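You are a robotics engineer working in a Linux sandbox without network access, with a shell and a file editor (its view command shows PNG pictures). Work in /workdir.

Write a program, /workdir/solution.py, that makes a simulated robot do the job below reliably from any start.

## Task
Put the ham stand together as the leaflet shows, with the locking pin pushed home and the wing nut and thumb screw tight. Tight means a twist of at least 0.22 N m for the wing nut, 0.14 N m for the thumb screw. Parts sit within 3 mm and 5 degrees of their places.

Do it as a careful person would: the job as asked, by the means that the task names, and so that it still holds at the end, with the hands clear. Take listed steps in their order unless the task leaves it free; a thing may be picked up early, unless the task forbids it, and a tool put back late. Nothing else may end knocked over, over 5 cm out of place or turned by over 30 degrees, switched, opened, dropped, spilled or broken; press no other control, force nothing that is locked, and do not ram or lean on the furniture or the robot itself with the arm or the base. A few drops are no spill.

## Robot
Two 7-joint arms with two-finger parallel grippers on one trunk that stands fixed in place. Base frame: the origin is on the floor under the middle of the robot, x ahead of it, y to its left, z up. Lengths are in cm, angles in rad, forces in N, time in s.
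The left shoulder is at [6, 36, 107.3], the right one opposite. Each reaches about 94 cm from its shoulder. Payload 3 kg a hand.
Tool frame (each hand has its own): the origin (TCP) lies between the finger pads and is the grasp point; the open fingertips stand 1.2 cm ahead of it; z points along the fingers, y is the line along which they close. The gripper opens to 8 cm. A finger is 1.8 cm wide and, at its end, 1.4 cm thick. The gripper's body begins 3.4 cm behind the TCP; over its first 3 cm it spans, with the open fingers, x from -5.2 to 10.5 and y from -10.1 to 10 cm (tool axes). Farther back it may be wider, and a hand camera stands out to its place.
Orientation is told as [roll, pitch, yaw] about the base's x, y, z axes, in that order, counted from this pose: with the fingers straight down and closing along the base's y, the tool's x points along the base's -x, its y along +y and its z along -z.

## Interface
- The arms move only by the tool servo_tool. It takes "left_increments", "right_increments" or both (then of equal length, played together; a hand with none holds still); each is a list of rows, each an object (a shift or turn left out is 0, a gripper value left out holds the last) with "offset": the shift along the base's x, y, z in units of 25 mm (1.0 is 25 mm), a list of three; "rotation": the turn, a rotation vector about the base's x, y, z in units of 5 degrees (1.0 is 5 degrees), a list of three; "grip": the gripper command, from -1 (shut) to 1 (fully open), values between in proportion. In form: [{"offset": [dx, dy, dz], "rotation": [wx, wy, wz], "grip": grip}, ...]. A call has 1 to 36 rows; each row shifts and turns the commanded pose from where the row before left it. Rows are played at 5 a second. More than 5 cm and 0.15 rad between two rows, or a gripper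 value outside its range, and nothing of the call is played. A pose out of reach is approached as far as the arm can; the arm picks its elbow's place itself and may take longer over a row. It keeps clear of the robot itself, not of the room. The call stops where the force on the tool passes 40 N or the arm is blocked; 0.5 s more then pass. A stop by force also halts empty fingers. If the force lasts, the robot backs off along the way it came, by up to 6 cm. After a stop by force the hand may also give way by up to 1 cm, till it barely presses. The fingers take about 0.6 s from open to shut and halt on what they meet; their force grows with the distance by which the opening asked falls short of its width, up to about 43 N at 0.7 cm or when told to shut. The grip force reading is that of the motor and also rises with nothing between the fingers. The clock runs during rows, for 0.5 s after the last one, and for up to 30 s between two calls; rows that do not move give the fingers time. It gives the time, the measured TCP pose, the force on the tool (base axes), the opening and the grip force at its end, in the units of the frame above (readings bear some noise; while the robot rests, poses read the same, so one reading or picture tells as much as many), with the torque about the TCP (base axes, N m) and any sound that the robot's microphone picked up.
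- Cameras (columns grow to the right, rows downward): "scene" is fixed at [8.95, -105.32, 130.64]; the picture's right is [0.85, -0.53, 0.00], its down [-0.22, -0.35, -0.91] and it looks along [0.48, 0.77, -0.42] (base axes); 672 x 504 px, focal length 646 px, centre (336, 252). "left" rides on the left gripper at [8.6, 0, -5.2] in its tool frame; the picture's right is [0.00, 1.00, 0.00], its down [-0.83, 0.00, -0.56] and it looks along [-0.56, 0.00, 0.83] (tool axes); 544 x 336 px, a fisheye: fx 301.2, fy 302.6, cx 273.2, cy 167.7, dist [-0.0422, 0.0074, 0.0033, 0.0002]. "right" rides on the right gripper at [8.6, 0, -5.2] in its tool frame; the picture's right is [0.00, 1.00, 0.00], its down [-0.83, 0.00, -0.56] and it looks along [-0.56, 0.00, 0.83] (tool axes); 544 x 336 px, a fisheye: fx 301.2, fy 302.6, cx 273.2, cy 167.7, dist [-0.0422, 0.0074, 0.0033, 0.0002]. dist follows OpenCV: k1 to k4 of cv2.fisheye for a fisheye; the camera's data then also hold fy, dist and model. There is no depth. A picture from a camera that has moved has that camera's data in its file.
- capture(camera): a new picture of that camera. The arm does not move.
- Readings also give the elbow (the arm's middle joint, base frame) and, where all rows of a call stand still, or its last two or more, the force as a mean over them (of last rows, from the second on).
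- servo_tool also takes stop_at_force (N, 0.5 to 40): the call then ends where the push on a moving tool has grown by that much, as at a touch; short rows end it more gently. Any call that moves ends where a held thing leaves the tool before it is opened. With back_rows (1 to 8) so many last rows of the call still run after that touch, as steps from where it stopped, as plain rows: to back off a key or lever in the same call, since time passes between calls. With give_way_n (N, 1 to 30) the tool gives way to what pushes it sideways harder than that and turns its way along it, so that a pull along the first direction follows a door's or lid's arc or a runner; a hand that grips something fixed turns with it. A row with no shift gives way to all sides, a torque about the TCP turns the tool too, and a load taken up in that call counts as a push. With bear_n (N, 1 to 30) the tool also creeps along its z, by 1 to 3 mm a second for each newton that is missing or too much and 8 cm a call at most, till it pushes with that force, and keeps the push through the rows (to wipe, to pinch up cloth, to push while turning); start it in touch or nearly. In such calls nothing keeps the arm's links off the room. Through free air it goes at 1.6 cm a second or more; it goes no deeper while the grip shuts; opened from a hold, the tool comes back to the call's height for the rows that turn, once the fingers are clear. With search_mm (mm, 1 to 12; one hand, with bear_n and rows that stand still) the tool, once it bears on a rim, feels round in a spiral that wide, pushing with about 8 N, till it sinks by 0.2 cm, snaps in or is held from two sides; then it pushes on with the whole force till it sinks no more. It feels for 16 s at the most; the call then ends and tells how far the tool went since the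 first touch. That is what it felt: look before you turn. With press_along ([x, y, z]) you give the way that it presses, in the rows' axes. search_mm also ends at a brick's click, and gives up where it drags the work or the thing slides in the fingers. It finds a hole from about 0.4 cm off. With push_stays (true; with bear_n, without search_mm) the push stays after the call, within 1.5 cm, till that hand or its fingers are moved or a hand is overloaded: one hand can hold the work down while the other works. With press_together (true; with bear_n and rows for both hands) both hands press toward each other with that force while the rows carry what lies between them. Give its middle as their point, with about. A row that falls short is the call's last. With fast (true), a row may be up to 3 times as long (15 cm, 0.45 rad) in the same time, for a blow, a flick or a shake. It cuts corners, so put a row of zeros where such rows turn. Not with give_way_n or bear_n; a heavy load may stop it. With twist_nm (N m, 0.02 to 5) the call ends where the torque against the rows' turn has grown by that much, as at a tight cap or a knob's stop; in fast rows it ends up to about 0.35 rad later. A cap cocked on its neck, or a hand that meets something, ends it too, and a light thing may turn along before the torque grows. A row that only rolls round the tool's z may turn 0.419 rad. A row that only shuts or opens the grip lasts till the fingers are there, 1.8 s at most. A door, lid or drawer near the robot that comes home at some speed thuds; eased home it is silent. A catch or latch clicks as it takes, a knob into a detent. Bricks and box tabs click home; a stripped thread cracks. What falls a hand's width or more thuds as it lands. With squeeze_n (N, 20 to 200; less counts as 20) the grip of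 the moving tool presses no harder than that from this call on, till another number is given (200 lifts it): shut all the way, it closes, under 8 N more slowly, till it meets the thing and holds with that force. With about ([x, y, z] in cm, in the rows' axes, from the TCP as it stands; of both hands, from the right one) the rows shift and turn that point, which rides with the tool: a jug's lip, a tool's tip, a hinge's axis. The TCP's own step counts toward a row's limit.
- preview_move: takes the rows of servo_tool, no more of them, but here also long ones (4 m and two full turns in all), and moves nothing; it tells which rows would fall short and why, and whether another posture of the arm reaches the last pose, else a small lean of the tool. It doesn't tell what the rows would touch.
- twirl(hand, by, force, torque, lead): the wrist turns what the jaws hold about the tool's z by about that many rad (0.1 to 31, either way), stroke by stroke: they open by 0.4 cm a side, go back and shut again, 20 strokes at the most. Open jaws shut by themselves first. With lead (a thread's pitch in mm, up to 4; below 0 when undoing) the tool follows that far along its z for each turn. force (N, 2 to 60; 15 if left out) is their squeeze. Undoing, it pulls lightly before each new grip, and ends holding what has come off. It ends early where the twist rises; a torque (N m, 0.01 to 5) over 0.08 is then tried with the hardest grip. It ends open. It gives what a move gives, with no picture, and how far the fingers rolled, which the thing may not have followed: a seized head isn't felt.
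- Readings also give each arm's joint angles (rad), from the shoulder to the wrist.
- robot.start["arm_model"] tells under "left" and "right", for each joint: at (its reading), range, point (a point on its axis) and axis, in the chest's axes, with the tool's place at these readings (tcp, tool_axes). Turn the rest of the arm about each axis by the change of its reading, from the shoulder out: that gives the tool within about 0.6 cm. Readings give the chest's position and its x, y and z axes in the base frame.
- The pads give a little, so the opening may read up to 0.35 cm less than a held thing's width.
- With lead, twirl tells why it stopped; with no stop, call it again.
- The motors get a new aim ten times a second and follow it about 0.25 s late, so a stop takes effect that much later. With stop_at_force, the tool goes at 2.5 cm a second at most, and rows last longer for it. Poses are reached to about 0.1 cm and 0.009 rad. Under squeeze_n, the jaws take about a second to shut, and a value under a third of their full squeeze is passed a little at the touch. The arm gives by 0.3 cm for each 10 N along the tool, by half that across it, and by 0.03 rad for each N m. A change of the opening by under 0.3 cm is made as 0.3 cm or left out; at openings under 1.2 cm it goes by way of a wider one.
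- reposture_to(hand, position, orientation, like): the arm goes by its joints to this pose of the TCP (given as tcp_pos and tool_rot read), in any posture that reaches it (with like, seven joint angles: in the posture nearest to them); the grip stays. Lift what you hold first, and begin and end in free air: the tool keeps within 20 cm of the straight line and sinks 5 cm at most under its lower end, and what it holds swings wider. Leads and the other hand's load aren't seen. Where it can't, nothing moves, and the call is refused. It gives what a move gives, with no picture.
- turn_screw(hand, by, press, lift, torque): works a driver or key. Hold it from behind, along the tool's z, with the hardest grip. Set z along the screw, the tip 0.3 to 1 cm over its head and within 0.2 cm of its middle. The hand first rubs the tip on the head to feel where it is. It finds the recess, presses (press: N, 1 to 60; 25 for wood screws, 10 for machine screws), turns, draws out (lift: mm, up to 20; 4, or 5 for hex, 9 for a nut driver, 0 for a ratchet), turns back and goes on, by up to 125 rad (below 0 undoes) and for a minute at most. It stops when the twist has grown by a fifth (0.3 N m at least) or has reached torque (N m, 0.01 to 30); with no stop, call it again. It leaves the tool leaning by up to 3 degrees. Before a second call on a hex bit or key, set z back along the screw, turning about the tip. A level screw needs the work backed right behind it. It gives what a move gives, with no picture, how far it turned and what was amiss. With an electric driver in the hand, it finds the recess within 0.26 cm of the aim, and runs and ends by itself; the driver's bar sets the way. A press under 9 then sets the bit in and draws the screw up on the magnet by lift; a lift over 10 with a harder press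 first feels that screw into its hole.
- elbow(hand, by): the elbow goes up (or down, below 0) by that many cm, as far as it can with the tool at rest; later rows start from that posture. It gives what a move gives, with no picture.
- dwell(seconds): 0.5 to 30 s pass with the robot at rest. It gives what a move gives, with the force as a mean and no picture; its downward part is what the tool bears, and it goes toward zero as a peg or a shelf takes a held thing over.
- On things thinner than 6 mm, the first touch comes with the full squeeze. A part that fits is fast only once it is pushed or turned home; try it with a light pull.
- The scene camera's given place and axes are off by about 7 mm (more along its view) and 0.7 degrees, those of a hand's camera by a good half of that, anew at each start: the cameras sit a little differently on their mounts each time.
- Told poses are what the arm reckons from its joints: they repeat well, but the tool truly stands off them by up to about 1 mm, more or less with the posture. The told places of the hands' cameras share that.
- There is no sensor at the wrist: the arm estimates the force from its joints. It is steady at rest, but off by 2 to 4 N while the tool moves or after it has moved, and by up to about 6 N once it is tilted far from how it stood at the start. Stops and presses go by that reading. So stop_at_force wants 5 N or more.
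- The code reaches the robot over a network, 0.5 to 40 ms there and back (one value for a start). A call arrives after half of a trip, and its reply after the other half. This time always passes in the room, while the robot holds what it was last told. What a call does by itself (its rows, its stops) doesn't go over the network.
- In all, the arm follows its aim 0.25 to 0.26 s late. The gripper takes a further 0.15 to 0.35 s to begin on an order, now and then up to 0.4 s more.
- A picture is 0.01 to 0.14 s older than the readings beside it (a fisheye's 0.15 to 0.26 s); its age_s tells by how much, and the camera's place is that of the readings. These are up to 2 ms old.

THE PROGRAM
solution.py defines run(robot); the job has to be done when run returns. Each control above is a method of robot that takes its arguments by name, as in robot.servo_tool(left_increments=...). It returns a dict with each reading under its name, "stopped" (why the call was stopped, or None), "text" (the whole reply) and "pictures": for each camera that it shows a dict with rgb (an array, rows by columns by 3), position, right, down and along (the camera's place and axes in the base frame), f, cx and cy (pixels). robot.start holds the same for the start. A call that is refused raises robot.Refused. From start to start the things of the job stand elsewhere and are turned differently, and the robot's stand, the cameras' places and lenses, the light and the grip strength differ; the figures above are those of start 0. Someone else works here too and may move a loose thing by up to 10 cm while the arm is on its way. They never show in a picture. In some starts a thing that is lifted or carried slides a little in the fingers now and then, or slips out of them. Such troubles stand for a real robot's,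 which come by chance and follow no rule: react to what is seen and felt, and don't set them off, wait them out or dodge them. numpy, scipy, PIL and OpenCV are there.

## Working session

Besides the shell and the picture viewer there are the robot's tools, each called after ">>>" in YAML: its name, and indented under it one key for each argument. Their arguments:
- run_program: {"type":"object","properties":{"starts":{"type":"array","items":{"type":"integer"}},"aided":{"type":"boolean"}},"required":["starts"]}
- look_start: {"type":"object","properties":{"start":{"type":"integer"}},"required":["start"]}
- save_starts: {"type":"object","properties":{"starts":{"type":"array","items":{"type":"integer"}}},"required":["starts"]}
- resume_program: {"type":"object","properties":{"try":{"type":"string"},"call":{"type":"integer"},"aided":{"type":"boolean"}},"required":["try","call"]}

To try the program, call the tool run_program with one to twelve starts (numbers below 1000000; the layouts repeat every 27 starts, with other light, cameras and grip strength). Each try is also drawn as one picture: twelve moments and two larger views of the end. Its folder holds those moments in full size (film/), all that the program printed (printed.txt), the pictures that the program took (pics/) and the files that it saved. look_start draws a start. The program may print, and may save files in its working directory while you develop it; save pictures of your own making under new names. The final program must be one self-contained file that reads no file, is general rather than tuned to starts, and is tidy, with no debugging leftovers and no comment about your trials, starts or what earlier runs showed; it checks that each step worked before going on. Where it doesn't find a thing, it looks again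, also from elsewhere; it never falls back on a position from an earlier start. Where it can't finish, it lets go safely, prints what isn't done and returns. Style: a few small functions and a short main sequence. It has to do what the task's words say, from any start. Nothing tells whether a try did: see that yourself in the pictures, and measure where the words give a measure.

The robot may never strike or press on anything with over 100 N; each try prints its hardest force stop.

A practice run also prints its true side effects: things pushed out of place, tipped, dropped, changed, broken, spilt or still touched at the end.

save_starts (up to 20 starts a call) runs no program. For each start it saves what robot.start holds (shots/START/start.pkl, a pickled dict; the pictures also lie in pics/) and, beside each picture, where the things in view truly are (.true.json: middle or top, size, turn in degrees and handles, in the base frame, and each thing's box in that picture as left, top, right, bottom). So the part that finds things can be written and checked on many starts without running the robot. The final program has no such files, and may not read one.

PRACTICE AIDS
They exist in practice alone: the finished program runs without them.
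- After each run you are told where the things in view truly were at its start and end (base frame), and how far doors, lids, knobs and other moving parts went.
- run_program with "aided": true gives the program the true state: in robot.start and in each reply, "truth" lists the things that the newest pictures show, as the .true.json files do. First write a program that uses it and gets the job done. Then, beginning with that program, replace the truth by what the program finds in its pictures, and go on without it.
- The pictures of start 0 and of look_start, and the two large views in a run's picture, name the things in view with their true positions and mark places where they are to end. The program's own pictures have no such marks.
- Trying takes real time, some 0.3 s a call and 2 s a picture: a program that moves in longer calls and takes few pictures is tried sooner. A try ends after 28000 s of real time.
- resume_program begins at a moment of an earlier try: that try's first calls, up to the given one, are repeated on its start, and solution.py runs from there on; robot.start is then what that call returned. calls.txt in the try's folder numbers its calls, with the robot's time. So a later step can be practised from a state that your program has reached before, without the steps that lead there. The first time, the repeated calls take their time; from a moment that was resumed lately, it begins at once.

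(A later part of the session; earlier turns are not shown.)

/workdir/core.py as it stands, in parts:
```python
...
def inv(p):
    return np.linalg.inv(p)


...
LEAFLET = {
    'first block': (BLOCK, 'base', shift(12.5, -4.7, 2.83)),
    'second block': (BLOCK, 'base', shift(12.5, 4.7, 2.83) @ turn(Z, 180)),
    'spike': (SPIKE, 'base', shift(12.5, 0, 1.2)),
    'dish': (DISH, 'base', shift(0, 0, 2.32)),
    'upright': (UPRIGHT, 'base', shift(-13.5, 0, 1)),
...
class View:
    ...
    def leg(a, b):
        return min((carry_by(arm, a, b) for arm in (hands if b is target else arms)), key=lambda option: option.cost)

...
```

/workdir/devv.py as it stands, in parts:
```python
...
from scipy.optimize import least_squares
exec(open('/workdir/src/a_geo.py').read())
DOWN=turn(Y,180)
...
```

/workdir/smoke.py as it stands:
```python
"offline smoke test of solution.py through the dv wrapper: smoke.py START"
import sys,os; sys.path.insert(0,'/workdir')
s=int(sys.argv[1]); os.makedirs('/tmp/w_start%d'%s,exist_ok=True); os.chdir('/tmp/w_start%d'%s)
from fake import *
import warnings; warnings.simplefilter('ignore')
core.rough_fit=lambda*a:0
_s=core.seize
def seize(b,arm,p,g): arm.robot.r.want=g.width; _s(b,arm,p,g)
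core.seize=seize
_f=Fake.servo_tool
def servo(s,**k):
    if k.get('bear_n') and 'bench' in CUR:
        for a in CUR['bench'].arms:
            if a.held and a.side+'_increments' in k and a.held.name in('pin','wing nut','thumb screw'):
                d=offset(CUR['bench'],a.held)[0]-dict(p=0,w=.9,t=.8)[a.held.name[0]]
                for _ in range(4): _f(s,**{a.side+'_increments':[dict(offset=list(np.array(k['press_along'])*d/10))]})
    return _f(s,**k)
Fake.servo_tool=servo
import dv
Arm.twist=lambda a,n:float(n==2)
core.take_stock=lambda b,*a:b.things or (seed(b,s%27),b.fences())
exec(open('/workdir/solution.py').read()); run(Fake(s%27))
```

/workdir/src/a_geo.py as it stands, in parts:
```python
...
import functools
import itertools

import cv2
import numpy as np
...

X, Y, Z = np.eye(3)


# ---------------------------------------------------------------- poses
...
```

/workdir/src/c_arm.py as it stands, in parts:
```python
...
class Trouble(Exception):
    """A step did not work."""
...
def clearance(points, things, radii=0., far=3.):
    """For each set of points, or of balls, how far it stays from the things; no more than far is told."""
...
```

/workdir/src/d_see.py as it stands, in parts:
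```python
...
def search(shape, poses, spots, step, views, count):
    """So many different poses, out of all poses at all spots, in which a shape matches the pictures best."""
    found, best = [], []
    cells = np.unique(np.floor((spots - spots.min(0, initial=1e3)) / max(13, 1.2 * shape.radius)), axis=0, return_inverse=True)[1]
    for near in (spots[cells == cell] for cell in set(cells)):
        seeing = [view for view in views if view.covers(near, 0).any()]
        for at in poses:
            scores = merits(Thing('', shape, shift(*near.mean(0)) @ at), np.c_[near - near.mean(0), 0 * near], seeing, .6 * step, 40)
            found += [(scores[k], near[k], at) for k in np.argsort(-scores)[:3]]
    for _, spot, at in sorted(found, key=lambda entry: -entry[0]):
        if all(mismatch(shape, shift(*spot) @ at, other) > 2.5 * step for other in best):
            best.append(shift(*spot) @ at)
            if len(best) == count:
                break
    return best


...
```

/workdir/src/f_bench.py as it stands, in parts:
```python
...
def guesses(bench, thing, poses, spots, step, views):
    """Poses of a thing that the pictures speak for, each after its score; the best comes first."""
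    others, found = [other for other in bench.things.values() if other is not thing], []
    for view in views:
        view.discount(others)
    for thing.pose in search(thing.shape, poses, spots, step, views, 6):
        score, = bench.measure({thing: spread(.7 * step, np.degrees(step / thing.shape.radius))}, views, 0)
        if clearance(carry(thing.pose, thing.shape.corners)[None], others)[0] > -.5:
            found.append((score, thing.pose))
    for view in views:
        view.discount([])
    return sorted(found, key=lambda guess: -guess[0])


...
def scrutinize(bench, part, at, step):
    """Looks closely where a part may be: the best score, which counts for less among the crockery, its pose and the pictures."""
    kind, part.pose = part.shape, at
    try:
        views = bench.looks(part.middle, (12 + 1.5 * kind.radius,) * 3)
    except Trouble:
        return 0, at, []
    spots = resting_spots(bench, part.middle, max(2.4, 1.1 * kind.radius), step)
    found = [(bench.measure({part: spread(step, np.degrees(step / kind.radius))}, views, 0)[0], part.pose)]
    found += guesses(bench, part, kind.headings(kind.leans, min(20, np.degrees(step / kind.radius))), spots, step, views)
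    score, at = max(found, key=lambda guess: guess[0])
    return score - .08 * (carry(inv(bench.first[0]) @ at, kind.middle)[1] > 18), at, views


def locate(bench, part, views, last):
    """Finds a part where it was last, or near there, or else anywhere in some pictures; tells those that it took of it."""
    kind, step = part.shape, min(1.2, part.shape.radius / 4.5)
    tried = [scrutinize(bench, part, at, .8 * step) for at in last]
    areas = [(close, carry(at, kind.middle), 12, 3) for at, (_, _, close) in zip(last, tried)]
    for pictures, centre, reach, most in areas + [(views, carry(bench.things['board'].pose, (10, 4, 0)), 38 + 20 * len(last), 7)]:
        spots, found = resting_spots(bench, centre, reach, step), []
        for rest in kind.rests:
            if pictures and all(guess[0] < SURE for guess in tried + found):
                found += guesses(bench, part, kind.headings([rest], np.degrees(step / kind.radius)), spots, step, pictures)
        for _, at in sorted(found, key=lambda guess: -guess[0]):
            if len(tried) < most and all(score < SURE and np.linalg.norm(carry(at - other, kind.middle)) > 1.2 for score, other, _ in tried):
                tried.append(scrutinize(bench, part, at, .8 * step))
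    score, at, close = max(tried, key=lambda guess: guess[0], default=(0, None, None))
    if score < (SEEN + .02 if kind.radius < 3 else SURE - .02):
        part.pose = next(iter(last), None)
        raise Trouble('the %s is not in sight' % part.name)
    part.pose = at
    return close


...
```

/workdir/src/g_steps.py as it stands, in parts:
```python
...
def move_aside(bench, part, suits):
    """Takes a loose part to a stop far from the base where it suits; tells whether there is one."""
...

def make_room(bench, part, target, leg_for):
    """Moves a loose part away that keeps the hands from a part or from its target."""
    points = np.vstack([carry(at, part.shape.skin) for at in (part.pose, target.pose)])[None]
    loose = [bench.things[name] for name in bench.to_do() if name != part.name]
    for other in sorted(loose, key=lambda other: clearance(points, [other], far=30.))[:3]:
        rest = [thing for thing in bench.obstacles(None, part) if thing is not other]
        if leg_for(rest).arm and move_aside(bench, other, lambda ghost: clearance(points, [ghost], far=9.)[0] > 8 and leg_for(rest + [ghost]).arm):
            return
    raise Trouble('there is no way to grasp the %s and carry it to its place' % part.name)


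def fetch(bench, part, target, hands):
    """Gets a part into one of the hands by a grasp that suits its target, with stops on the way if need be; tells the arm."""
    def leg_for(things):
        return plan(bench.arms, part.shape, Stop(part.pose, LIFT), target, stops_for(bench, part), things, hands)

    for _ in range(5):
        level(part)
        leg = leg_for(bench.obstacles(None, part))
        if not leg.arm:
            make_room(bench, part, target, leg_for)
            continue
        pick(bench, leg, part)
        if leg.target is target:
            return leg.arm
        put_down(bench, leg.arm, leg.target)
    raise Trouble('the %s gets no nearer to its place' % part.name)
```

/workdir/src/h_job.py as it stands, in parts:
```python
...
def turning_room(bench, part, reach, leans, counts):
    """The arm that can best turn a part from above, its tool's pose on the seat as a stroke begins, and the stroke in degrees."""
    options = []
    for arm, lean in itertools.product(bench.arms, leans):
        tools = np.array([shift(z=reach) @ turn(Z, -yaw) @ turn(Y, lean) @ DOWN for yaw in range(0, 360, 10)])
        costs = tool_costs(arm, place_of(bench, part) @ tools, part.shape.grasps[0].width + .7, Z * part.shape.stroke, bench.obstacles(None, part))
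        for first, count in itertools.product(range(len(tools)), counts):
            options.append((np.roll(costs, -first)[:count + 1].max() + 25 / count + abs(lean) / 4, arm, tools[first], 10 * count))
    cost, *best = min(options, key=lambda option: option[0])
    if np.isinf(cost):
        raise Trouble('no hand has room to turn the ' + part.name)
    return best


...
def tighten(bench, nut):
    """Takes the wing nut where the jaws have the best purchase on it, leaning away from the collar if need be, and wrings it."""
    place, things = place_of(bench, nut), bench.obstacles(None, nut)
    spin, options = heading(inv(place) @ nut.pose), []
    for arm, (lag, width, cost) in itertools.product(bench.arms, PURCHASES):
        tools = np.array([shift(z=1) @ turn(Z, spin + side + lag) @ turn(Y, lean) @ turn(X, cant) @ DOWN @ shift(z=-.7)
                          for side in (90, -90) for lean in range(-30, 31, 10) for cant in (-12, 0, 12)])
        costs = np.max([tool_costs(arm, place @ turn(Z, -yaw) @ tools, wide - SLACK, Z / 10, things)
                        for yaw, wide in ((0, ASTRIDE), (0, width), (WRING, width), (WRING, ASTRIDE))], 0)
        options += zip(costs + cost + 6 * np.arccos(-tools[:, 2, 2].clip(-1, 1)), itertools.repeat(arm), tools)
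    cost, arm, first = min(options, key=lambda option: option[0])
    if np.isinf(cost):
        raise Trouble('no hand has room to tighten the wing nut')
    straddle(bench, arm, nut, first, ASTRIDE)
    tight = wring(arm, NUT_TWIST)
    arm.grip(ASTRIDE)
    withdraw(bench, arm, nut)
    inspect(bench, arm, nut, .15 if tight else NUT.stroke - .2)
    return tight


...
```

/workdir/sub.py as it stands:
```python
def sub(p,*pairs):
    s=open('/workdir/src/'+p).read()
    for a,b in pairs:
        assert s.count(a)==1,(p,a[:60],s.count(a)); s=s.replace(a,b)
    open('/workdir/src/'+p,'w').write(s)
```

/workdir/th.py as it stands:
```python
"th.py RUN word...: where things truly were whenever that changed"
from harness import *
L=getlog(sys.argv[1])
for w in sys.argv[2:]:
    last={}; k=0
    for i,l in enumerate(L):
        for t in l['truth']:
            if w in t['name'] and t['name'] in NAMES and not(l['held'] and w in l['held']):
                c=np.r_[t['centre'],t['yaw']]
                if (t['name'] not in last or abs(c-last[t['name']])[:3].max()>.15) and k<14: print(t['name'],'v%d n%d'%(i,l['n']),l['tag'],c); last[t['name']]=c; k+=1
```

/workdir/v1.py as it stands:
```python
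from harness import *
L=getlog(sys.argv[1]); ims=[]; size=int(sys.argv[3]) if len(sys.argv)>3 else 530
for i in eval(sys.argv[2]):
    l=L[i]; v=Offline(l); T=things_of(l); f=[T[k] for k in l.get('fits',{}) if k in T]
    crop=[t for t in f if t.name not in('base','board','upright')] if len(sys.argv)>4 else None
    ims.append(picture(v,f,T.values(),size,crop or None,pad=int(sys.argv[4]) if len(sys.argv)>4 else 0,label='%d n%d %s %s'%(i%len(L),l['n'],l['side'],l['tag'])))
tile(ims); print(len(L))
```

```bash
cd /workdir && cat > p.py <<'EOF'
from sub import sub
sub('a_geo.py',("import itertools\n","import itertools\nimport operator\n"),("X, Y, Z = np.eye(3)\n","X, Y, Z = np.eye(3)\nfirst_of = operator.itemgetter(0)\n"))
sub('f_bench.py',("return sorted(found, key=lambda guess: -guess[0])","return sorted(found, key=first_of, reverse=True)"),
 ("score, at = max(found, key=lambda guess: guess[0])","score, at = max(found, key=first_of)"),
 ("for _, at in sorted(found, key=lambda guess: -guess[0]):","for _, at in sorted(found, key=first_of, reverse=True):"),
 ("max(tried, key=lambda guess: guess[0], default","max(tried, key=first_of, default"))
sub('d_see.py',("sorted(found, key=lambda entry: -entry[0])","sorted(found, key=first_of, reverse=True)"))
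sub('h_job.py',("max(found, key=lambda guess: guess[0])","max(found, key=first_of)"),
 ("cost, *best = min(options, key=lambda option: option[0])","cost, *best = min(options, key=first_of)"),
 ("cost, arm, first = min(options, key=lambda option: option[0])","cost, arm, first = min(options, key=first_of)"))
EOF
python p.py && python build.py && export OMP_NUM_THREADS=1 && (python t15.py all 8 3 12 > /tmp/o1.txt 2>&1 & python t15.py all 24 6 14 > /tmp/o2.txt 2>&1; wait); cat /tmp/o1.txt /tmp/o2.txt
```

```text
8 65s  fir:r30(10) sec:l[upr]1l0r0 spi:r1 dis:r15 upr:l15 pin:l30(8)H0 col:r30 was:r0 win:l28(7)Tr80Wr10 thu:l23Tr200Wr0
3 78s  fir:r30(8) sec:r30(7)r0 spi:r1 dis:r0 upr:l44 pin:l30H0 col:r~15 was:r0 win:SHOVEr15(12)r7Tr80Wr32 thu:r1Tr200Wr0
12 86s  fir:l14(11)r15 sec:l45r0 spi:r15 dis:l15r0 upr:l7(13)r15 pin:l29H0 col:l30 was:r~1 win:l2(7)l22Tr80Wl16 thu:r15Tr200Wr0
24 57s  fir:l0(8)r15 sec:r45(36)r30 spi:r0 dis:r14 upr:l0 pin:l30(7)H0 col:r15 was:r0 win:r1Tr80Wr10 thu:r15Tr200Wr0
6 93s  fir:r30(9) sec:l0r15 spi:r1 dis:r15 upr:l31l15(8)l30 pin:l30(8)H0 col:l~30 was:r0 win:l13l22Tr80Wr0 thu:r0Tr200Wr0
14 86s  fir:r15 sec:r30 spi:r1 dis:r0 upr:l15 pin:l30H0 col:r~15 was:r0 win:r3(11)r22Tr80Wl10 thu:SHOVEr53Tr200Wr0
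```

```bash
cd /workdir && export OMP_NUM_THREADS=1 && (python t15.py fir,sec 0 1 2 4 5 7 9 10 11 13 15 > /tmp/o1.txt 2>&1 & python t15.py fir,sec 16 17 18 19 20 21 22 23 25 26 > /tmp/o2.txt 2>&1; wait); cat /tmp/o1.txt /tmp/o2.txt; ls shots/24/pics; cat lay.py | head -50
```

```text
0 9s  fir:l15 sec:l15r0~
1 6s  fir:r0 sec:r0(7)
2 7s  SLIDE fir:r15 sec:l30
4 7s  SLIDE fir:l0 sec:l15
5 10s  fir:r30(9) sec:r45(8)r15
7 17s  fir:r15(8)r0 sec:r30(11)r15
9 13s  fir:r15(9)r0 sec:r45r15
10 11s  fir:l45(10) sec:l30(8)r0
11 9s  fir:r30 sec:r45r15
13 10s  fir:l15 sec:l0(10)r15
15 8s  fir:r30 sec:r30(8)r0
16 14s  fir:l15(8)r0 sec:r45r0
17 16s  fir:l0(9)r0 sec:l30(8)r0
18 10s  fir:r0 sec:r30(7)r30
19 10s  SLIDE fir:l45(8) sec:l30(8)r0
20 6s  fir:r0 sec:r30
21 9s  fir:l30(8) sec:l0r0~
22 7s  SLIDE fir:l0 sec:l15
23 13s  fir:l15r0 sec:l45(8)r0
25 7s  SLIDE fir:r0 sec:l30
26 8s  fir:r15(8) sec:r30(9)r0
000_left.json
000_left.png
000_left.true.json
000_right.json
000_right.png
000_right.true.json
000_scene.json
000_scene.png
000_scene.true.json
"true layouts from saved shots (dev only)"
import json,glob,pickle
from core import *
NAMES={'ham stand base':'base','upright arm':'upright','locking pin':'pin','steel spike':'spike','drip dish':'dish','hoof collar':'collar','brass washer':'washer','wing nut':'wing nut','thumb screw':'thumb screw','ham stand parts board':'board','cradle block':'block'}
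SH={'base':BASE,'board':BOARD,'block':BLOCK,**{n:k[0] for n,k in LEAFLET.items()}}
def truepose(t):
    n=NAMES[t['name']]; sh=SH[n]; R=turn(Z,t['yaw'])@turn(X,t.get('tilt',0))
    if n=='pin': R=turn(Z,t['yaw'])@turn(X,90)
    return shift(*t['centre'])@R@shift(*-sh.middle)
def truths(s):
    T={}
    for k in (s,s+27,s-27):
      for f in glob.glob(f'/workdir/shots/{k}/pics/*.true.json'):
        for t in json.load(open(f))['things']:
            if t['name'] in NAMES: T.setdefault((t['name'],round(t['centre'][1]/4) if 'block' in t['name'] else 0),t)
    return list(T.values())
def layout(s):
    out={}
    for t in sorted(truths(s),key=lambda t:t['centre'][1]):
        n=NAMES[t['name']]; m=n if n!='block' else ('first block' if 'first block' not in out else 'second block')
        out[m]=Thing(m,SH[n],truepose(t))
    for (k,n),p in pickle.load(open('/workdir/leaning.pkl','rb')).items():
        if k==s: out[n].pose=p
    return out
```

```bash
cd /workdir && python -c "import core; print(core.first_of)" && head -c 600 solution.py
```

```text
operator.itemgetter(0)
import sys; sys.path.insert(0,'/workdir')
from dv import *
core.ATTEMPTS=3
@go
def run(robot): core.run(robot)
```

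View /workdir/shots/24/pics/000_scene.png

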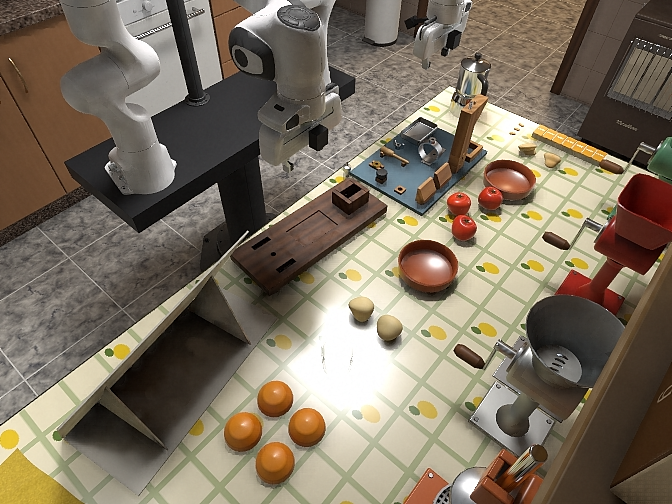

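```bash
cd /workdir && cat > p.py <<'EOF'
from sub import sub
sub('g_steps.py',('''def make_room(bench, part, target, leg_for):
    """Moves a loose part away that keeps the hands from a part or from its target."""
''','''def make_room(bench, part, target, leg_for, limit):
    """Moves a loose neighbour away if a part can then be carried at a cost under a limit; tells whether it did."""
    def suits(ghost):
        return clearance(points, [ghost], far=9.)[0] > 8 and leg_for(rest + [ghost]).cost < limit

'''),
('''        if leg_for(rest).arm and move_aside(bench, other, lambda ghost: clearance(points, [ghost], far=9.)[0] > 8 and leg_for(rest + [ghost]).arm):
            return
    raise Trouble('there is no way to grasp the %s and carry it to its place' % part.name)
''','''        if leg_for(rest).cost < limit and move_aside(bench, other, suits):
            return True
    return False
'''),
('''        if not leg.arm:
            make_room(bench, part, target, leg_for)
            continue
''','''        if leg.cost > 25 and make_room(bench, part, target, leg_for, leg.cost - 12):
            continue
        if not leg.arm:
            raise Trouble('there is no way to grasp the %s and carry it to its place' % part.name)
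'''))
EOF
python p.py && python build.py && export OMP_NUM_THREADS=1 && (python t15.py all 24 > /tmp/o1.txt 2>&1; NOISE=2 python t15.py fir,sec 24 8 13 21 >> /tmp/o1.txt 2>&1 & timeout 300 python smoke.py 0 > /tmp/o2.txt 2>&1; wait); cat /tmp/o1.txt; tail -5 /tmp/o2.txt
```

```text
24 74s  fir:l0(8)r15 sec:l[upr]0l0r30 spi:r0 dis:r14 upr:l0 pin:l30(7)H0 col:r15 was:r~0 win:r1Tr80Wr10 thu:r15Tr200Wr0
24 25s  fir:r1(7) sec:l[upr]0l0r15~
8 35s  fir:l0(9)r0 sec:l[upr]0l1r0~
13 10s  fir:l14 sec:l0(9)r15
21 8s  fir:l30(7) sec:l1r0~
441 The ham stand is together.
441 clock 0 real 62
```

>>> run_program:
  starts: [170,186,176,185]
  aided: true

```text
start 170: the program ran to its end; ended at 1463 s after 637 calls; force stops 0; side effects: none; picture: runs/037_start170/film.png
truly, at the start (base frame, cm): ham stand base middle [71.8, -19.3, 83.5], turned -91.0 degrees; upright arm middle [76.5, 27.7, 92.4], turned 44.0 degrees; locking pin middle [60.7, 17.0, 83.2], turned -90.0 degrees; cradle block middle [76.4, 17.5, 83.6], turned -90.0 degrees; cradle block middle [76.4, 9.5, 83.6], turned -90.0 degrees; steel spike middle [69.5, 7.5, 82.9], turned -90.0 degrees; drip dish middle [58.7, 32.5, 82.4], turned -90.0 degrees; hoof collar middle [67.0, 26.5, 85.3], turned -90.0 degrees; brass washer middle [58.5, 11.2, 82.4], turned -90.0 degrees; wing nut middle [71.1, 19.5, 82.1], turned 176.0 degrees; thumb screw middle [55.6, -6.9, 81.1], turned 174.0 degrees; ball of churro dough middle [85.8, -29.7, 82.2], turned 180.0 degrees; ham stand parts board middle [66.5, 22.0, 81.7], turned -90.0 degrees; ball of churro dough middle [93.0, -29.8, 82.3], turned -180.0 degrees; small clay dish middle [90.0, -10.0, 81.8], turned 180.0 degrees; juice glass middle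 [90.0, -43.0, 83.3], turned 180.0 degrees
truly, at the end (base frame, cm): ham stand base middle [71.8, -19.3, 83.5], turned -92.0 degrees; upright arm middle [72.1, -8.2, 92.0], turned -92.0 degrees; locking pin middle [69.6, -5.8, 85.2], turned -92.0 degrees; cradle block middle [76.0, -32.0, 84.3], turned 89.0 degrees; cradle block middle [66.8, -31.7, 84.3], turned -92.0 degrees; steel spike middle [71.4, -31.8, 83.5], turned 59.0 degrees; drip dish middle [71.8, -19.4, 83.3], turned -91.0 degrees; hoof collar middle [72.1, -8.2, 104.9], turned -93.0 degrees; brass washer middle [72.2, -5.2, 101.7], turned 146.0 degrees; wing nut middle [72.2, -5.2, 103.0], turned -36.0 degrees; thumb screw middle [71.9, -11.2, 108.6], turned -177.0 degrees
truly, parts that move: churro maker crank turns from 0 (shut) to 360 (open) degrees: 0 at the start, 0 to 0 on the way, 0 at the end
637 py", line 1762, in work
    take_stock(bench, doubted)
    ~~~~~~~~~~^^^^^^^^^^^^^^^^
  File "/workdir/dv.py", line 14, in g
    r=f(*a,**k)
  File "/workdir/core.py", line 1218, in take_stock
    views = find_tops(bench, old)
  File "/workdir/core.py", line 1140, in find_tops
    best = guesses(bench, top, [turn(Z, yaw) for yaw in yaws], grid((70, 0), 42, 1.2), 1.2, views)
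  File "/workdir/core.py", line 1117, in guesses
    score, = bench.measure({thing: spread(.7 * step, np.degrees(step / thing.shape.radius))}, views, 0)
             ~~~~~~~~~~~~~^^^^^^^^^^^^^^^^^^^^^^^^^^^^^^^^^^^^^^^^^^^^^^^^^^^^^^^^^^^^^^^^^^^^^^^^^^^^^
  File "/workdir/dv.py", line 14, in g
    r=f(*a,**k)
  File "/workdir/core.py", line 1018, in measure
    for part in [self.things[name] for name in self.done if thing.name in ('base', LEAFLET[name][1])]:
                 ~~~~~~~~~~~^^^^^^
KeyError: 'first block'

637 clock 1463 real 1776

start 186: the program ran to its end; ended at 1517 s after 687 calls; force stops 0; side effects: none; picture: runs/037_start186/film.png
truly, at the start (base frame, cm): ham stand base middle [61.7, -24.6, 83.5], turned -96.0 degrees; upright arm middle [75.5, 23.4, 92.4], turned 93.0 degrees; locking pin middle [60.7, 12.0, 83.2], turned -90.0 degrees; cradle block middle [76.4, 12.5, 83.6], turned -90.0 degrees; cradle block middle [76.4, 4.5, 83.6], turned -90.0 degrees; steel spike middle [53.0, -0.5, 82.3], turned -52.0 degrees; drip dish middle [58.7, 27.5, 82.4], turned -90.0 degrees; hoof collar middle [68.1, 21.3, 85.3], turned -87.0 degrees; brass washer middle [58.5, 6.2, 82.4], turned -90.0 degrees; wing nut middle [58.0, 17.5, 82.5], turned 0.0 degrees; thumb screw middle [63.0, 2.5, 82.5], turned -90.0 degrees; coffee pot middle [64.0, 48.0, 90.0], turned -40.0 degrees; ham stand parts board middle [66.5, 17.0, 81.7], turned -90.0 degrees; vitamin tablet middle [80.0, 49.0, 80.3], turned -155.0 degrees
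truly, at the end (base frame, cm): ham stand base middle [61.6, -24.6, 83.5], turned -96.0 degrees; upright arm middle [62.7, -13.5, 92.0], turned -96.0 degrees; locking pin middle [60.4, -10.9, 85.2], turned -96.0 degrees; cradle block middle [64.9, -37.5, 84.3], turned 84.0 degrees; cradle block middle [55.8, -36.5, 84.3], turned -95.0 degrees; steel spike middle [60.4, -37.1, 83.5], turned -87.0 degrees; drip dish middle [61.7, -24.6, 83.3], turned -96.0 degrees; hoof collar middle [62.7, -13.5, 104.9], turned -96.0 degrees; brass washer middle [63.0, -10.6, 101.7], turned 144.0 degrees; wing nut middle [63.0, -10.6, 103.0], turned -21.0 degrees; thumb screw middle [62.3, -16.5, 108.6], turned -97.0 degrees; coffee pot middle [64.0, 48.0, 90.0], turned -40.0 degrees
truly, parts that move: churro maker crank turns from 0 (shut) to 360 (open) degrees: 0 at the start, 0 to 0 on the way, 0 at the end
687 py", line 1762, in work
    take_stock(bench, doubted)
    ~~~~~~~~~~^^^^^^^^^^^^^^^^
  File "/workdir/dv.py", line 14, in g
    r=f(*a,**k)
  File "/workdir/core.py", line 1218, in take_stock
    views = find_tops(bench, old)
  File "/workdir/core.py", line 1140, in find_tops
    best = guesses(bench, top, [turn(Z, yaw) for yaw in yaws], grid((70, 0), 42, 1.2), 1.2, views)
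  File "/workdir/core.py", line 1117, in guesses
    score, = bench.measure({thing: spread(.7 * step, np.degrees(step / thing.shape.radius))}, views, 0)
             ~~~~~~~~~~~~~^^^^^^^^^^^^^^^^^^^^^^^^^^^^^^^^^^^^^^^^^^^^^^^^^^^^^^^^^^^^^^^^^^^^^^^^^^^^^
  File "/workdir/dv.py", line 14, in g
    r=f(*a,**k)
  File "/workdir/core.py", line 1018, in measure
    for part in [self.things[name] for name in self.done if thing.name in ('base', LEAFLET[name][1])]:
                 ~~~~~~~~~~~^^^^^^
KeyError: 'first block'

687 clock 1517 real 1829

start 176: the program ran to its end; ended at 982 s after 487 calls; force stops 1, the hardest at 53 N; side effects: none; picture: runs/037_start176/film.png
truly, at the start (base frame, cm): ham stand base middle [65.4, -29.8, 83.5], turned -82.0 degrees; upright arm middle [80.0, 22.2, 92.4], turned -90.0 degrees; locking pin middle [65.7, 7.0, 83.2], turned -90.0 degrees; cradle block middle [81.4, 7.5, 83.6], turned -90.0 degrees; cradle block middle [81.4, -0.5, 83.6], turned -90.0 degrees; steel spike middle [74.5, -2.5, 82.9], turned -90.0 degrees; drip dish middle [61.0, 20.3, 82.4], turned 7.0 degrees; hoof collar middle [72.0, 16.5, 85.3], turned -90.0 degrees; brass washer middle [63.5, 1.3, 82.4], turned -90.0 degrees; wing nut middle [57.7, 4.4, 81.1], turned -101.0 degrees; thumb screw middle [58.2, -4.3, 81.6], turned -159.0 degrees; coffee pot middle [69.0, 43.0, 90.0], turned -40.0 degrees; ham stand parts board middle [71.5, 12.0, 81.7], turned -90.0 degrees; vitamin tablet middle [85.0, 44.0, 80.3], turned -155.0 degrees; vitamin tablet middle [85.0, 47.0, 80.3], turned -175.0 degrees; piece of stale bread middle [92.4, 38.2, 81.5], turned -146.0 degrees
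truly, at the end (base frame, cm): ham stand base middle [65.4, -29.8, 83.5], turned -82.0 degrees; upright arm middle [63.9, -18.7, 92.0], turned -82.0 degrees; locking pin middle [61.0, -16.8, 85.2], turned -81.0 degrees; cradle block middle [71.7, -41.5, 84.3], turned 98.0 degrees; cradle block middle [62.6, -42.8, 84.3], turned -83.0 degrees; steel spike middle [67.2, -42.2, 83.5], turned -172.0 degrees; drip dish middle [65.4, -29.9, 83.3], turned 98.0 degrees; hoof collar middle [63.9, -18.7, 104.9], turned -82.0 degrees; brass washer middle [63.5, -15.8, 101.7], turned 9.0 degrees; wing nut middle [61.0, 12.0, 82.2], turned -122.0 degrees; thumb screw middle [57.9, -4.5, 81.6], turned -150.0 degrees; coffee pot middle [69.0, 43.0, 90.0], turned -40.0 degrees
478 Trouble: the wing nut is not in its place
487 py", line 1762, in work
    take_stock(bench, doubted)
    ~~~~~~~~~~^^^^^^^^^^^^^^^^
  File "/workdir/dv.py", line 14, in g
    r=f(*a,**k)
  File "/workdir/core.py", line 1218, in take_stock
    views = find_tops(bench, old)
  File "/workdir/core.py", line 1140, in find_tops
    best = guesses(bench, top, [turn(Z, yaw) for yaw in yaws], grid((70, 0), 42, 1.2), 1.2, views)
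  File "/workdir/core.py", line 1117, in guesses
    score, = bench.measure({thing: spread(.7 * step, np.degrees(step / thing.shape.radius))}, views, 0)
             ~~~~~~~~~~~~~^^^^^^^^^^^^^^^^^^^^^^^^^^^^^^^^^^^^^^^^^^^^^^^^^^^^^^^^^^^^^^^^^^^^^^^^^^^^^
  File "/workdir/dv.py", line 14, in g
    r=f(*a,**k)
  File "/workdir/core.py", line 1018, in measure
    for part in [self.things[name] for name in self.done if thing.name in ('base', LEAFLET[name][1])]:
                 ~~~~~~~~~~~^^^^^^
KeyError: 'first block'

487 clock 982 real 1163

start 185: the program ran to its end; ended at 498 s after 237 calls; force stops 0; side effects: none; picture: runs/037_start185/film.png
truly, at the start (base frame, cm): ham stand base middle [73.5, -18.5, 83.5], turned -94.0 degrees; upright arm middle [85.0, 32.1, 92.4], turned -90.0 degrees; locking pin middle [70.7, 17.0, 83.2], turned -90.0 degrees; cradle block middle [86.4, 17.5, 83.6], turned -90.0 degrees; cradle block middle [86.4, 9.5, 83.6], turned -90.0 degrees; steel spike middle [79.5, 7.5, 82.9], turned -90.0 degrees; drip dish middle [68.7, 32.5, 82.4], turned -90.0 degrees; hoof collar middle [77.0, 26.5, 85.3], turned -90.0 degrees; brass washer middle [68.5, 11.2, 82.4], turned -90.0 degrees; wing nut middle [68.0, 22.5, 82.5], turned 0.0 degrees; thumb screw middle [73.0, 7.5, 82.5], turned -90.0 degrees; coffee pot middle [74.0, 53.0, 90.0], turned -40.0 degrees; ham stand parts board middle [76.5, 22.0, 81.7], turned -90.0 degrees
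truly, at the end (base frame, cm): ham stand base middle [73.5, -18.5, 83.5], turned -94.0 degrees; upright arm middle [85.0, 32.1, 92.4], turned -90.0 degrees; locking pin middle [70.7, 17.0, 83.2], turned -90.0 degrees; cradle block middle [77.2, -31.3, 84.3], turned 86.0 degrees; cradle block middle [68.0, -30.6, 84.3], turned -94.0 degrees; steel spike middle [72.7, -30.9, 83.5], turned 56.0 degrees; drip dish middle [68.7, 32.5, 82.4], turned -90.0 degrees; hoof collar middle [77.9, 33.3, 85.3], turned -88.0 degrees; brass washer middle [68.5, 11.2, 82.4], turned -90.0 degrees; wing nut middle [68.0, 22.5, 82.5], turned 0.0 degrees; thumb screw middle [73.0, 7.5, 82.5], turned -90.0 degrees
228 Trouble: the hand met something on its way to the dish
237 py", line 1762, in work
    take_stock(bench, doubted)
    ~~~~~~~~~~^^^^^^^^^^^^^^^^
  File "/workdir/dv.py", line 14, in g
    r=f(*a,**k)
  File "/workdir/core.py", line 1218, in take_stock
    views = find_tops(bench, old)
  File "/workdir/core.py", line 1140, in find_tops
    best = guesses(bench, top, [turn(Z, yaw) for yaw in yaws], grid((70, 0), 42, 1.2), 1.2, views)
  File "/workdir/core.py", line 1117, in guesses
    score, = bench.measure({thing: spread(.7 * step, np.degrees(step / thing.shape.radius))}, views, 0)
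             ~~~~~~~~~~~~~^^^^^^^^^^^^^^^^^^^^^^^^^^^^^^^^^^^^^^^^^^^^^^^^^^^^^^^^^^^^^^^^^^^^^^^^^^^^^
  File "/workdir/dv.py", line 14, in g
    r=f(*a,**k)
  File "/workdir/core.py", line 1018, in measure
    for part in [self.things[name] for name in self.done if thing.name in ('base', LEAFLET[name][1])]:
                 ~~~~~~~~~~~^^^^^^
KeyError: 'first block'

237 clock 498 real 558
```

```bash
cd /workdir && cat > p.py <<'EOF'
from sub import sub
sub('f_bench.py',("""            for part in [self.things[name] for name in self.done if thing.name in ('base', LEAFLET[name][1])]:
                part.pose = thing.pose @ inv(before) @ part.pose
""","""            for part in others:
                if part.name in self.done and thing.name in ('base', LEAFLET[part.name][1]):
                    part.pose = thing.pose @ inv(before) @ part.pose
"""))
EOF
python p.py; python build.py; sed -n '/INSTALL wing/,$p' runs/037_start176/trace.txt | cut -c1-210 | head -50; echo; sed -n '/INSTALL dish/,$p' runs/037_start185/trace.txt | cut -c1-210 | head -12; python th.py 037_start185 hoof
```

```text
 355  684  773 INSTALL wing nut
 355  684  797   pick wing nut right cost 9.7 w3.94 at [ 0.   -0.91  0.81] z [0.   0.5  0.87] to [60. 13. 82.]
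 360  724  824     fit@check v68 wing nut 0.50 d[ 0.02  0.01 -0.03] [ 0.   0.  -0.5] e[ 0.1  0.  -0. ]
 370  733  830    shut right 3.86 31.3 [-0.7, 1.0, -0.2]
 373  736  834     fit@refit_held v69 wing nut 0.52 d[-0.02  0.02  0.  ] [0.2 1.1 1.1] e[0. 0. 0.]
 373  736  834     fit@refit_held v69 wing nut 0.54 d[0. 0. 0.] [0. 0. 0.] e[0. 0. 0.]
 373  736  834     fit@refit_held v69 wing nut 0.52 d[0. 0. 0.] [0. 0. 0.] e[0. 0. 0.]
 373  736  834    held 3.86 tilt 4
 377  747  848     fit@refit_held v70 wing nut 0.52 d[-0.03  0.01 -0.01] [ 1.1  1.2 -0.5] e[-0.1  0.1  0. ]
 377  747  848     fit@refit_held v70 wing nut 0.53 d[0. 0. 0.] [0. 0. 0.] e[-0.1  0.1  0. ]
 377  747  848     fit@refit_held v70 wing nut 0.52 d[0. 0. 0.] [0. 0. 0.] e[-0.1  0.1  0. ]
 377  747  848     fit@align v70 board 0.57 d[-0.09  0.09  0.02] [-0.  -0.1  0.1] e[-0.1  0.1  0. ]
 380  750  852     fit@refit_held v71 wing nut 0.51 d[-0.01 -0.   -0.02] [ 0.6  0.4 -0. ] e[-0.1 -0.  -0.1]
 380  750  852     fit@refit_held v71 wing nut 0.51 d[0. 0. 0.] [0. 0. 0.] e[-0.1 -0.  -0.1]
 380  750  852     fit@refit_held v71 wing nut 0.51 d[0. 0. 0.] [0. 0. 0.] e[-0.1 -0.  -0.1]
 380  750  852     fit@align v71 board 0.49 d[ 0.03 -0.02  0.  ] [-0. -0. -0.] e[-0.   0.1  0. ]
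 386  756  858     fit@put_down v72 wing nut 0.47 d[ 0.12  0.14 -0.1 ] [-7.2  4.4  0.3] e[-0.   0.  -0.1]
 386  756  895   pick wing nut right cost 24.6 w1.62 at [ 0.25 -0.92  0.8 ] z [-0.26  0.97  0.  ] to [62. 12. 82.]
 390  795  920     fit@check v73 wing nut 0.45 d[-0.05 -0.11  0.04] [-0.  -0.  -0.4] e[-0.1 -0.1 -0.1]
 396  806  931    shut right 1.57 31.1 [-1.3, 0.2, 3.5]
 399  808  936     fit@refit_held v74 wing nut 0.54 d[ 0.03 -0.03  0.03] [-2.3  1.6 -1.9] e[-0.1 -0.  -0. ]
 399  808  936     fit@refit_held v74 wing nut 0.55 d[0. 0. 0.] [0. 0. 0.] e[-0.1 -0.  -0. ]
 399  808  936     fit@refit_held v74 wing nut 0.57 d[0. 0. 0.] [0. 0. 0.] e[-0.1 -0.  -0. ]
 399  808  936    held 1.56 tilt 9
 402  817  949     fit@refit_held v75 wing nut 0.47 d[-0.    0.    0.01] [ 0.3  0.2 -0.2] e[ 0.   0.1 -0.1]
 402  817  949     fit@refit_held v75 wing nut 0.47 d[0. 0. 0.] [0. 0. 0.] e[ 0.   0.1 -0.1]
 402  817  950     fit@refit_held v75 wing nut 0.47 d[0. 0. 0.] [0. 0. 0.] e[ 0.   0.1 -0.1]
 402  817  950     fit@align v75 board 0.56 d[-0.02 -0.03 -0.01] [ 0.2 -0.   0. ] e[-0.   0.1 -0. ]
 405  820  954     fit@refit_held v76 wing nut 0.45 d[-0.   -0.01  0.02] [ 0.2  0.3 -0.1] e[ 0.   0.1 -0. ]
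 405  820  954     fit@refit_held v76 wing nut 0.46 d[0. 0. 0.] [0. 0. 0.] e[ 0.   0.1 -0. ]
 405  820  954     fit@refit_held v76 wing nut 0.47 d[0. 0. 0.] [0. 0. 0.] e[ 0.   0.1 -0. ]
 405  820  955     fit@align v76 board 0.48 d[ 0.   -0.04 -0.02] [ 0.1 -0.   0. ] e[-0.  0. -0.]
 407  823  959    [407 servo_tool] stopped in row 5 (right hand): force; 
 411  827  963     fit@put_down v77 wing nut 0.54 d[ 0.07  0.24 -0.06] [-12.3   1.2   0.6] e[ 0.   0.1 -0.2]
 411  827  991   pick wing nut right cost 10.5 w1.62 at [-0.   -0.95  0.8 ] z [0. 1. 0.] to [61. 11. 82.]
 415  859 1011     fit@check v78 wing nut 0.51 d[-0.01 -0.03  0.01] [-0.1 -0.  -0.6] e[ 0.   0.1 -0.1]
 423  871 1023    shut right 1.42 30.5 [-0.4, 1.1, 2.3]
 426  874 1028     fit@refit_held v79 wing nut 0.37 d[-0.09  0.1   0.02] [ 0.4 -2.5 -1.7] e[-0.   0.1 -0.1]
 426  874 1028     fit@refit_held v79 wing nut 0.45 d[-0.01 -0.05  0.07] [ 0.9  0.3 -2.3] e[-0.  0. -0.]
 426  874 1028     fit@refit_held v79 wing nut 0.46 d[0. 0. 0.] [0. 0. 0.] e[-0.  0. -0.]
 426  874 1028    held 1.42 tilt 13
 429  878 1036     fit@refit_held v80 wing nut 0.57 d[ 0.02  0.01 -0.01] [-0.5 -0.7 -0.4] e[ 0.1  0.  -0. ]
 429  878 1036     fit@refit_held v80 wing nut 0.57 d[0. 0. 0.] [0. 0. 0.] e[ 0.1  0.  -0. ]
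 429  878 1036     fit@refit_held v80 wing nut 0.56 d[0. 0. 0.] [0. 0. 0.] e[ 0.1  0.  -0. ]
 429  878 1036     fit@align v80 board 0.50 d[ 0.11  0.06 -0.01] [ 0.  -0.  -0.1] e[ 0.1  0.1 -0. ]
 432  881 1041     fit@refit_held v81 wing nut 0.53 d[ 0.    0.01 -0.01] [ 0.1 -0.1  0.1] e[ 0.1  0.1 -0. ]
 432  881 1041     fit@refit_held v81 wing nut 0.53 d[0. 0. 0.] [0. 0. 0.] e[ 0.1  0.1 -0. ]
 432  881 1041     fit@refit_held v81 wing nut 0.54 d[0. 0. 0.] [0. 0. 0.] e[ 0.1  0.1 -0. ]
 432  881 1041     fit@align v81 board 0.39 d[ 0.02  0.   -0.01] [-0.   0.  -0.1] e[ 0.1  0.1 -0. ]
 438  887 1049     fit@put_down v82 wing nut 0.50 d[-0.09 -0.14 -0.04] [13.8 -5.6  0.7] e[-0.   0.1 -0.1]

 220  461  511 INSTALL dish
 220  461  512   pick dish left cost 3.9 w7.00 at [0.1  0.   1.69] z [-0.26  0.   -0.97] to [ 68. -18.  83.]
 225  478  525     fit@check v46 dish 0.42 d[ 0.03 -0.13  0.06] [-0.   0.   0.2] e[ 0.  -0.1 -0. ]
 228  481  530    [228 servo_tool] stopped in row 3 (left hand): force; 
 228  481  530 Trouble: the hand met something on its way to the dish
 228  481  530    at run:1778 work:1769 install:1754 stand_in:1469 offer:1462 fetch:1416 pick:1298 take:1281 seize:1266
 228  481  530 == snap 228 trouble
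 231  489  536 stock ('dish',)
 237  498  558 py", line 1762, in work
    take_stock(bench, doubted)
    ~~~~~~~~~~^^^^^^^^^^^^^^^^
  File "/workdir/dv.py", line 14, in g
hoof collar v0 n4 none [ 77.   26.5  85.3 -90. ]
hoof collar v13 n45 none [ 77.1  33.3  85.3 -90. ]
hoof collar v46 n225 dish [ 77.4  33.3  85.3 -89. ]
hoof collar v47 n235 dish [ 77.9  33.3  85.3 -88. ]
```

```bash
cd /workdir && sed -n '/INSTALL wing/,$p' runs/037_start176/trace.txt | cut -c1-210 | sed -n '51,80p' | grep -v "d\[0. 0. 0.\]"; grep -n -i "53 N\|force" runs/037_start176/calls.txt | cut -c1-200 | tail -8; echo; head -12 runs/037_start185/trace.txt | cut -c1-250; grep "cal\|close" runs/037_start185/trace.txt | cut -c1-330; python v1.py 037_start185 "[13,46]"
```

```text
 438  887 1074   pick wing nut right cost 14.0 w3.94 at [0.   0.67 2.27] z [ 0.   -0.71 -0.71] to [ 64. -16. 102.]
 442  918 1094     fit@check v83 wing nut 0.55 d[ 0.03 -0.14  0.  ] [ 0.   0.  -0.9] e[ 0.   0.  -0.1]
 452  927 1102    [452 servo_tool] stopped in row 1 (right hand): the force on the tool passed its limit at 53 N (the readings are from after the stop); the commanded pose is now the measured one
 452  927 1102    shut right 3.85 31.3 [-3.3, 1.5, 0.5]
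 455  930 1106    held 3.85 tilt 52
 458  938 1112     fit@align v85 upright 0.38 d[0.01 0.03 0.  ] [-0.1  0.  -0.1] e[ 0.1 -0.1  0. ]
 461  940 1115     fit@align v86 upright 0.53 d[-0.    0.04  0.  ] [ 0.  0. -0.] e[ 0.1 -0.1  0. ]
 468  948 1119    bear right 5  [-0.03  0.   -2.19] [0. 0. 0.] [[-2.4, 0.8, 0.3]] [-0.65  0.04  0.3 ]
 472  951 1122     fit@inspect v87 wing nut 0.44 d[ 0.   -0.12 -0.3 ] [ 1.   1.8 -0.2] e[  2.5 -28.   19.8]
 478  965 1136 Trouble: the wing nut is not in its place
 478  965 1136    at run:1778 work:1769 install:1754 spin_on:1687 inspect:1449
 478  965 1136 == snap 478 trouble
 481  974 1142 stock ('wing nut',)
 487  982 1163 py", line 1762, in work
    take_stock(bench, doubted)
    ~~~~~~~~~~^^^^^^^^^^^^^^^^
  File "/workdir/dv.py", line 14, in g
    r=f(*a,**k)
  File "/workdir/core.py", line 1218, in take_stock
    views = find_tops(bench, old)
  File "/workdir/core.py", line 1140, in find_tops

   0    0    0 stock (None,)
  32   80   88    cal [0.48 0.63] boa bas[-0.  0.  0.]
  42  127  167     fit@scrutinize v12 collar 0.58 d[0.   0.03 0.09] [-0.1  0.1 -0.1] e[0.  0.  0.2]
  42  127  173    close collar 0.58 [77.  26.5 81.5]
  51  173  238     fit@scrutinize v15 wing nut 0.48 d[ 0.06 -0.    0.06] [ 2.4  0.1 -0.4] e[ 0.1 -0.   0.1]
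  51  173  245    close wing nut 0.48 [68.1 22.5 81.5]
  60  202  274     fit@scrutinize v18 dish 0.45 d[ 0.04 -0.05  0.25] [-0.2  0.  -0.5] e[ 0.  -0.   0.1]
  60  202  275    close dish 0.45 [68.7 32.5 81.5]
  67  221  295    cal [0.59 0.64 0.64 0.52 0.57 0.63 0.61 0.56 0.53 0.37 0.54 0.47] boa bas[0. 0. 0.] upr[0.  0.  0.1] pin[-0.1 -0.   0.1] spi[ 0. -0.  0.] fir[ 0.  -0.   0.1] sec[ 0.  -0.   0.1] thu[ 0. -0. -0.] was[0. 0. 0.] col[-0.1 -6.8  0.1] win
  67  221  295 == snap 67 stock
  67  221  295 INSTALL first block
  67  221  298   pick first block left cost 8.1 w6.00 at [ 0.   -0.7   4.09] z [ 0.    0.26 -0.97] to [69. -0. 84.]
  32   80   88    cal [0.48 0.63] boa bas[-0.  0.  0.]
  42  127  173    close collar 0.58 [77.  26.5 81.5]
  51  173  245    close wing nut 0.48 [68.1 22.5 81.5]
  60  202  275    close dish 0.45 [68.7 32.5 81.5]
  67  221  295    cal [0.59 0.64 0.64 0.52 0.57 0.63 0.61 0.56 0.53 0.37 0.54 0.47] boa bas[0. 0. 0.] upr[0.  0.  0.1] pin[-0.1 -0.   0.1] spi[ 0. -0.  0.] fir[ 0.  -0.   0.1] sec[ 0.  -0.   0.1] thu[ 0. -0. -0.] was[0. 0. 0.] col[-0.1 -6.8  0.1] win[ 0.  -0.   0.1] dis[ 0.  -0.  -0.1]
49
```

View /tmp/a.png

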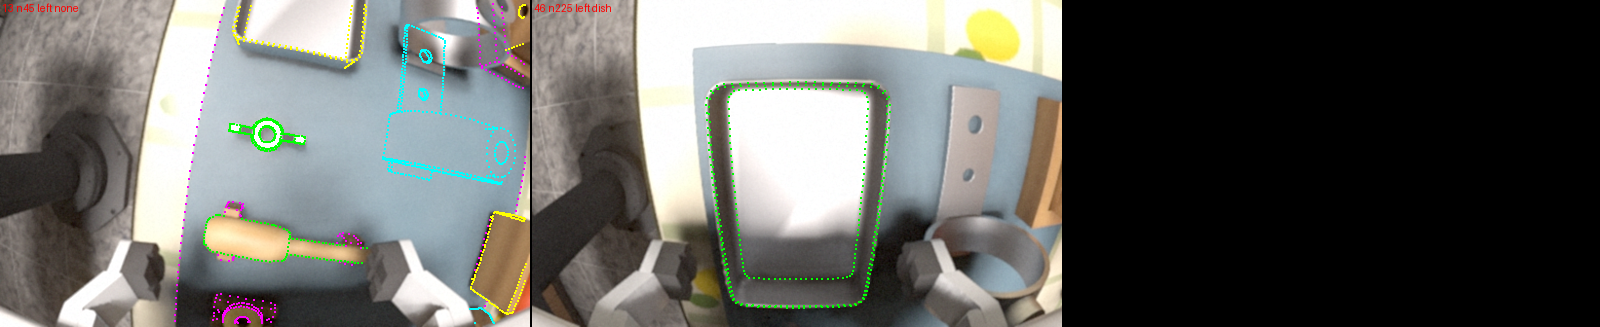

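```bash
cd /workdir && cat v1.py | head -30; python v1.py 037_start176 "[68,69,72,73,77,78,82,83,84,85]" 300 2>&1 | tail -1; python th.py 037_start176 wing; sed -n '442,456p' runs/037_start176/calls.txt | cut -c1-160
```

```text
from harness import *
L=getlog(sys.argv[1]); ims=[]; size=int(sys.argv[3]) if len(sys.argv)>3 else 530
for i in eval(sys.argv[2]):
    l=L[i]; v=Offline(l); T=things_of(l); f=[T[k] for k in l.get('fits',{}) if k in T]
    crop=[t for t in f if t.name not in('base','board','upright')] if len(sys.argv)>4 else None
    ims.append(picture(v,f,T.values(),size,crop or None,pad=int(sys.argv[4]) if len(sys.argv)>4 else 0,label='%d n%d %s %s'%(i%len(L),l['n'],l['side'],l['tag'])))
tile(ims); print(len(L))
92
wing nut v0 n4 none [  57.7    4.4   81.1 -101. ]
wing nut v72 n386 wing nut [60.6 12.2 82.2 60. ]
wing nut v82 n438 wing nut [  60.5   11.8   82.2 -121. ]
wing nut v87 n472 wing nut [  61.    12.    82.2 -122. ]
442 918.4 s capture
443 919.3 s servo_tool
444 920.4 s servo_tool
445 921.7 s servo_tool
446 922.4 s servo_tool
447 923.2 s servo_tool
448 923.9 s servo_tool
449 924.6 s servo_tool
450 925.3 s servo_tool
451 926.0 s servo_tool
452 927.0 s servo_tool
453 928.7 s servo_tool
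454 929.7 s dwell
455 929.7 s capture
456 936.9 s servo_tool
```

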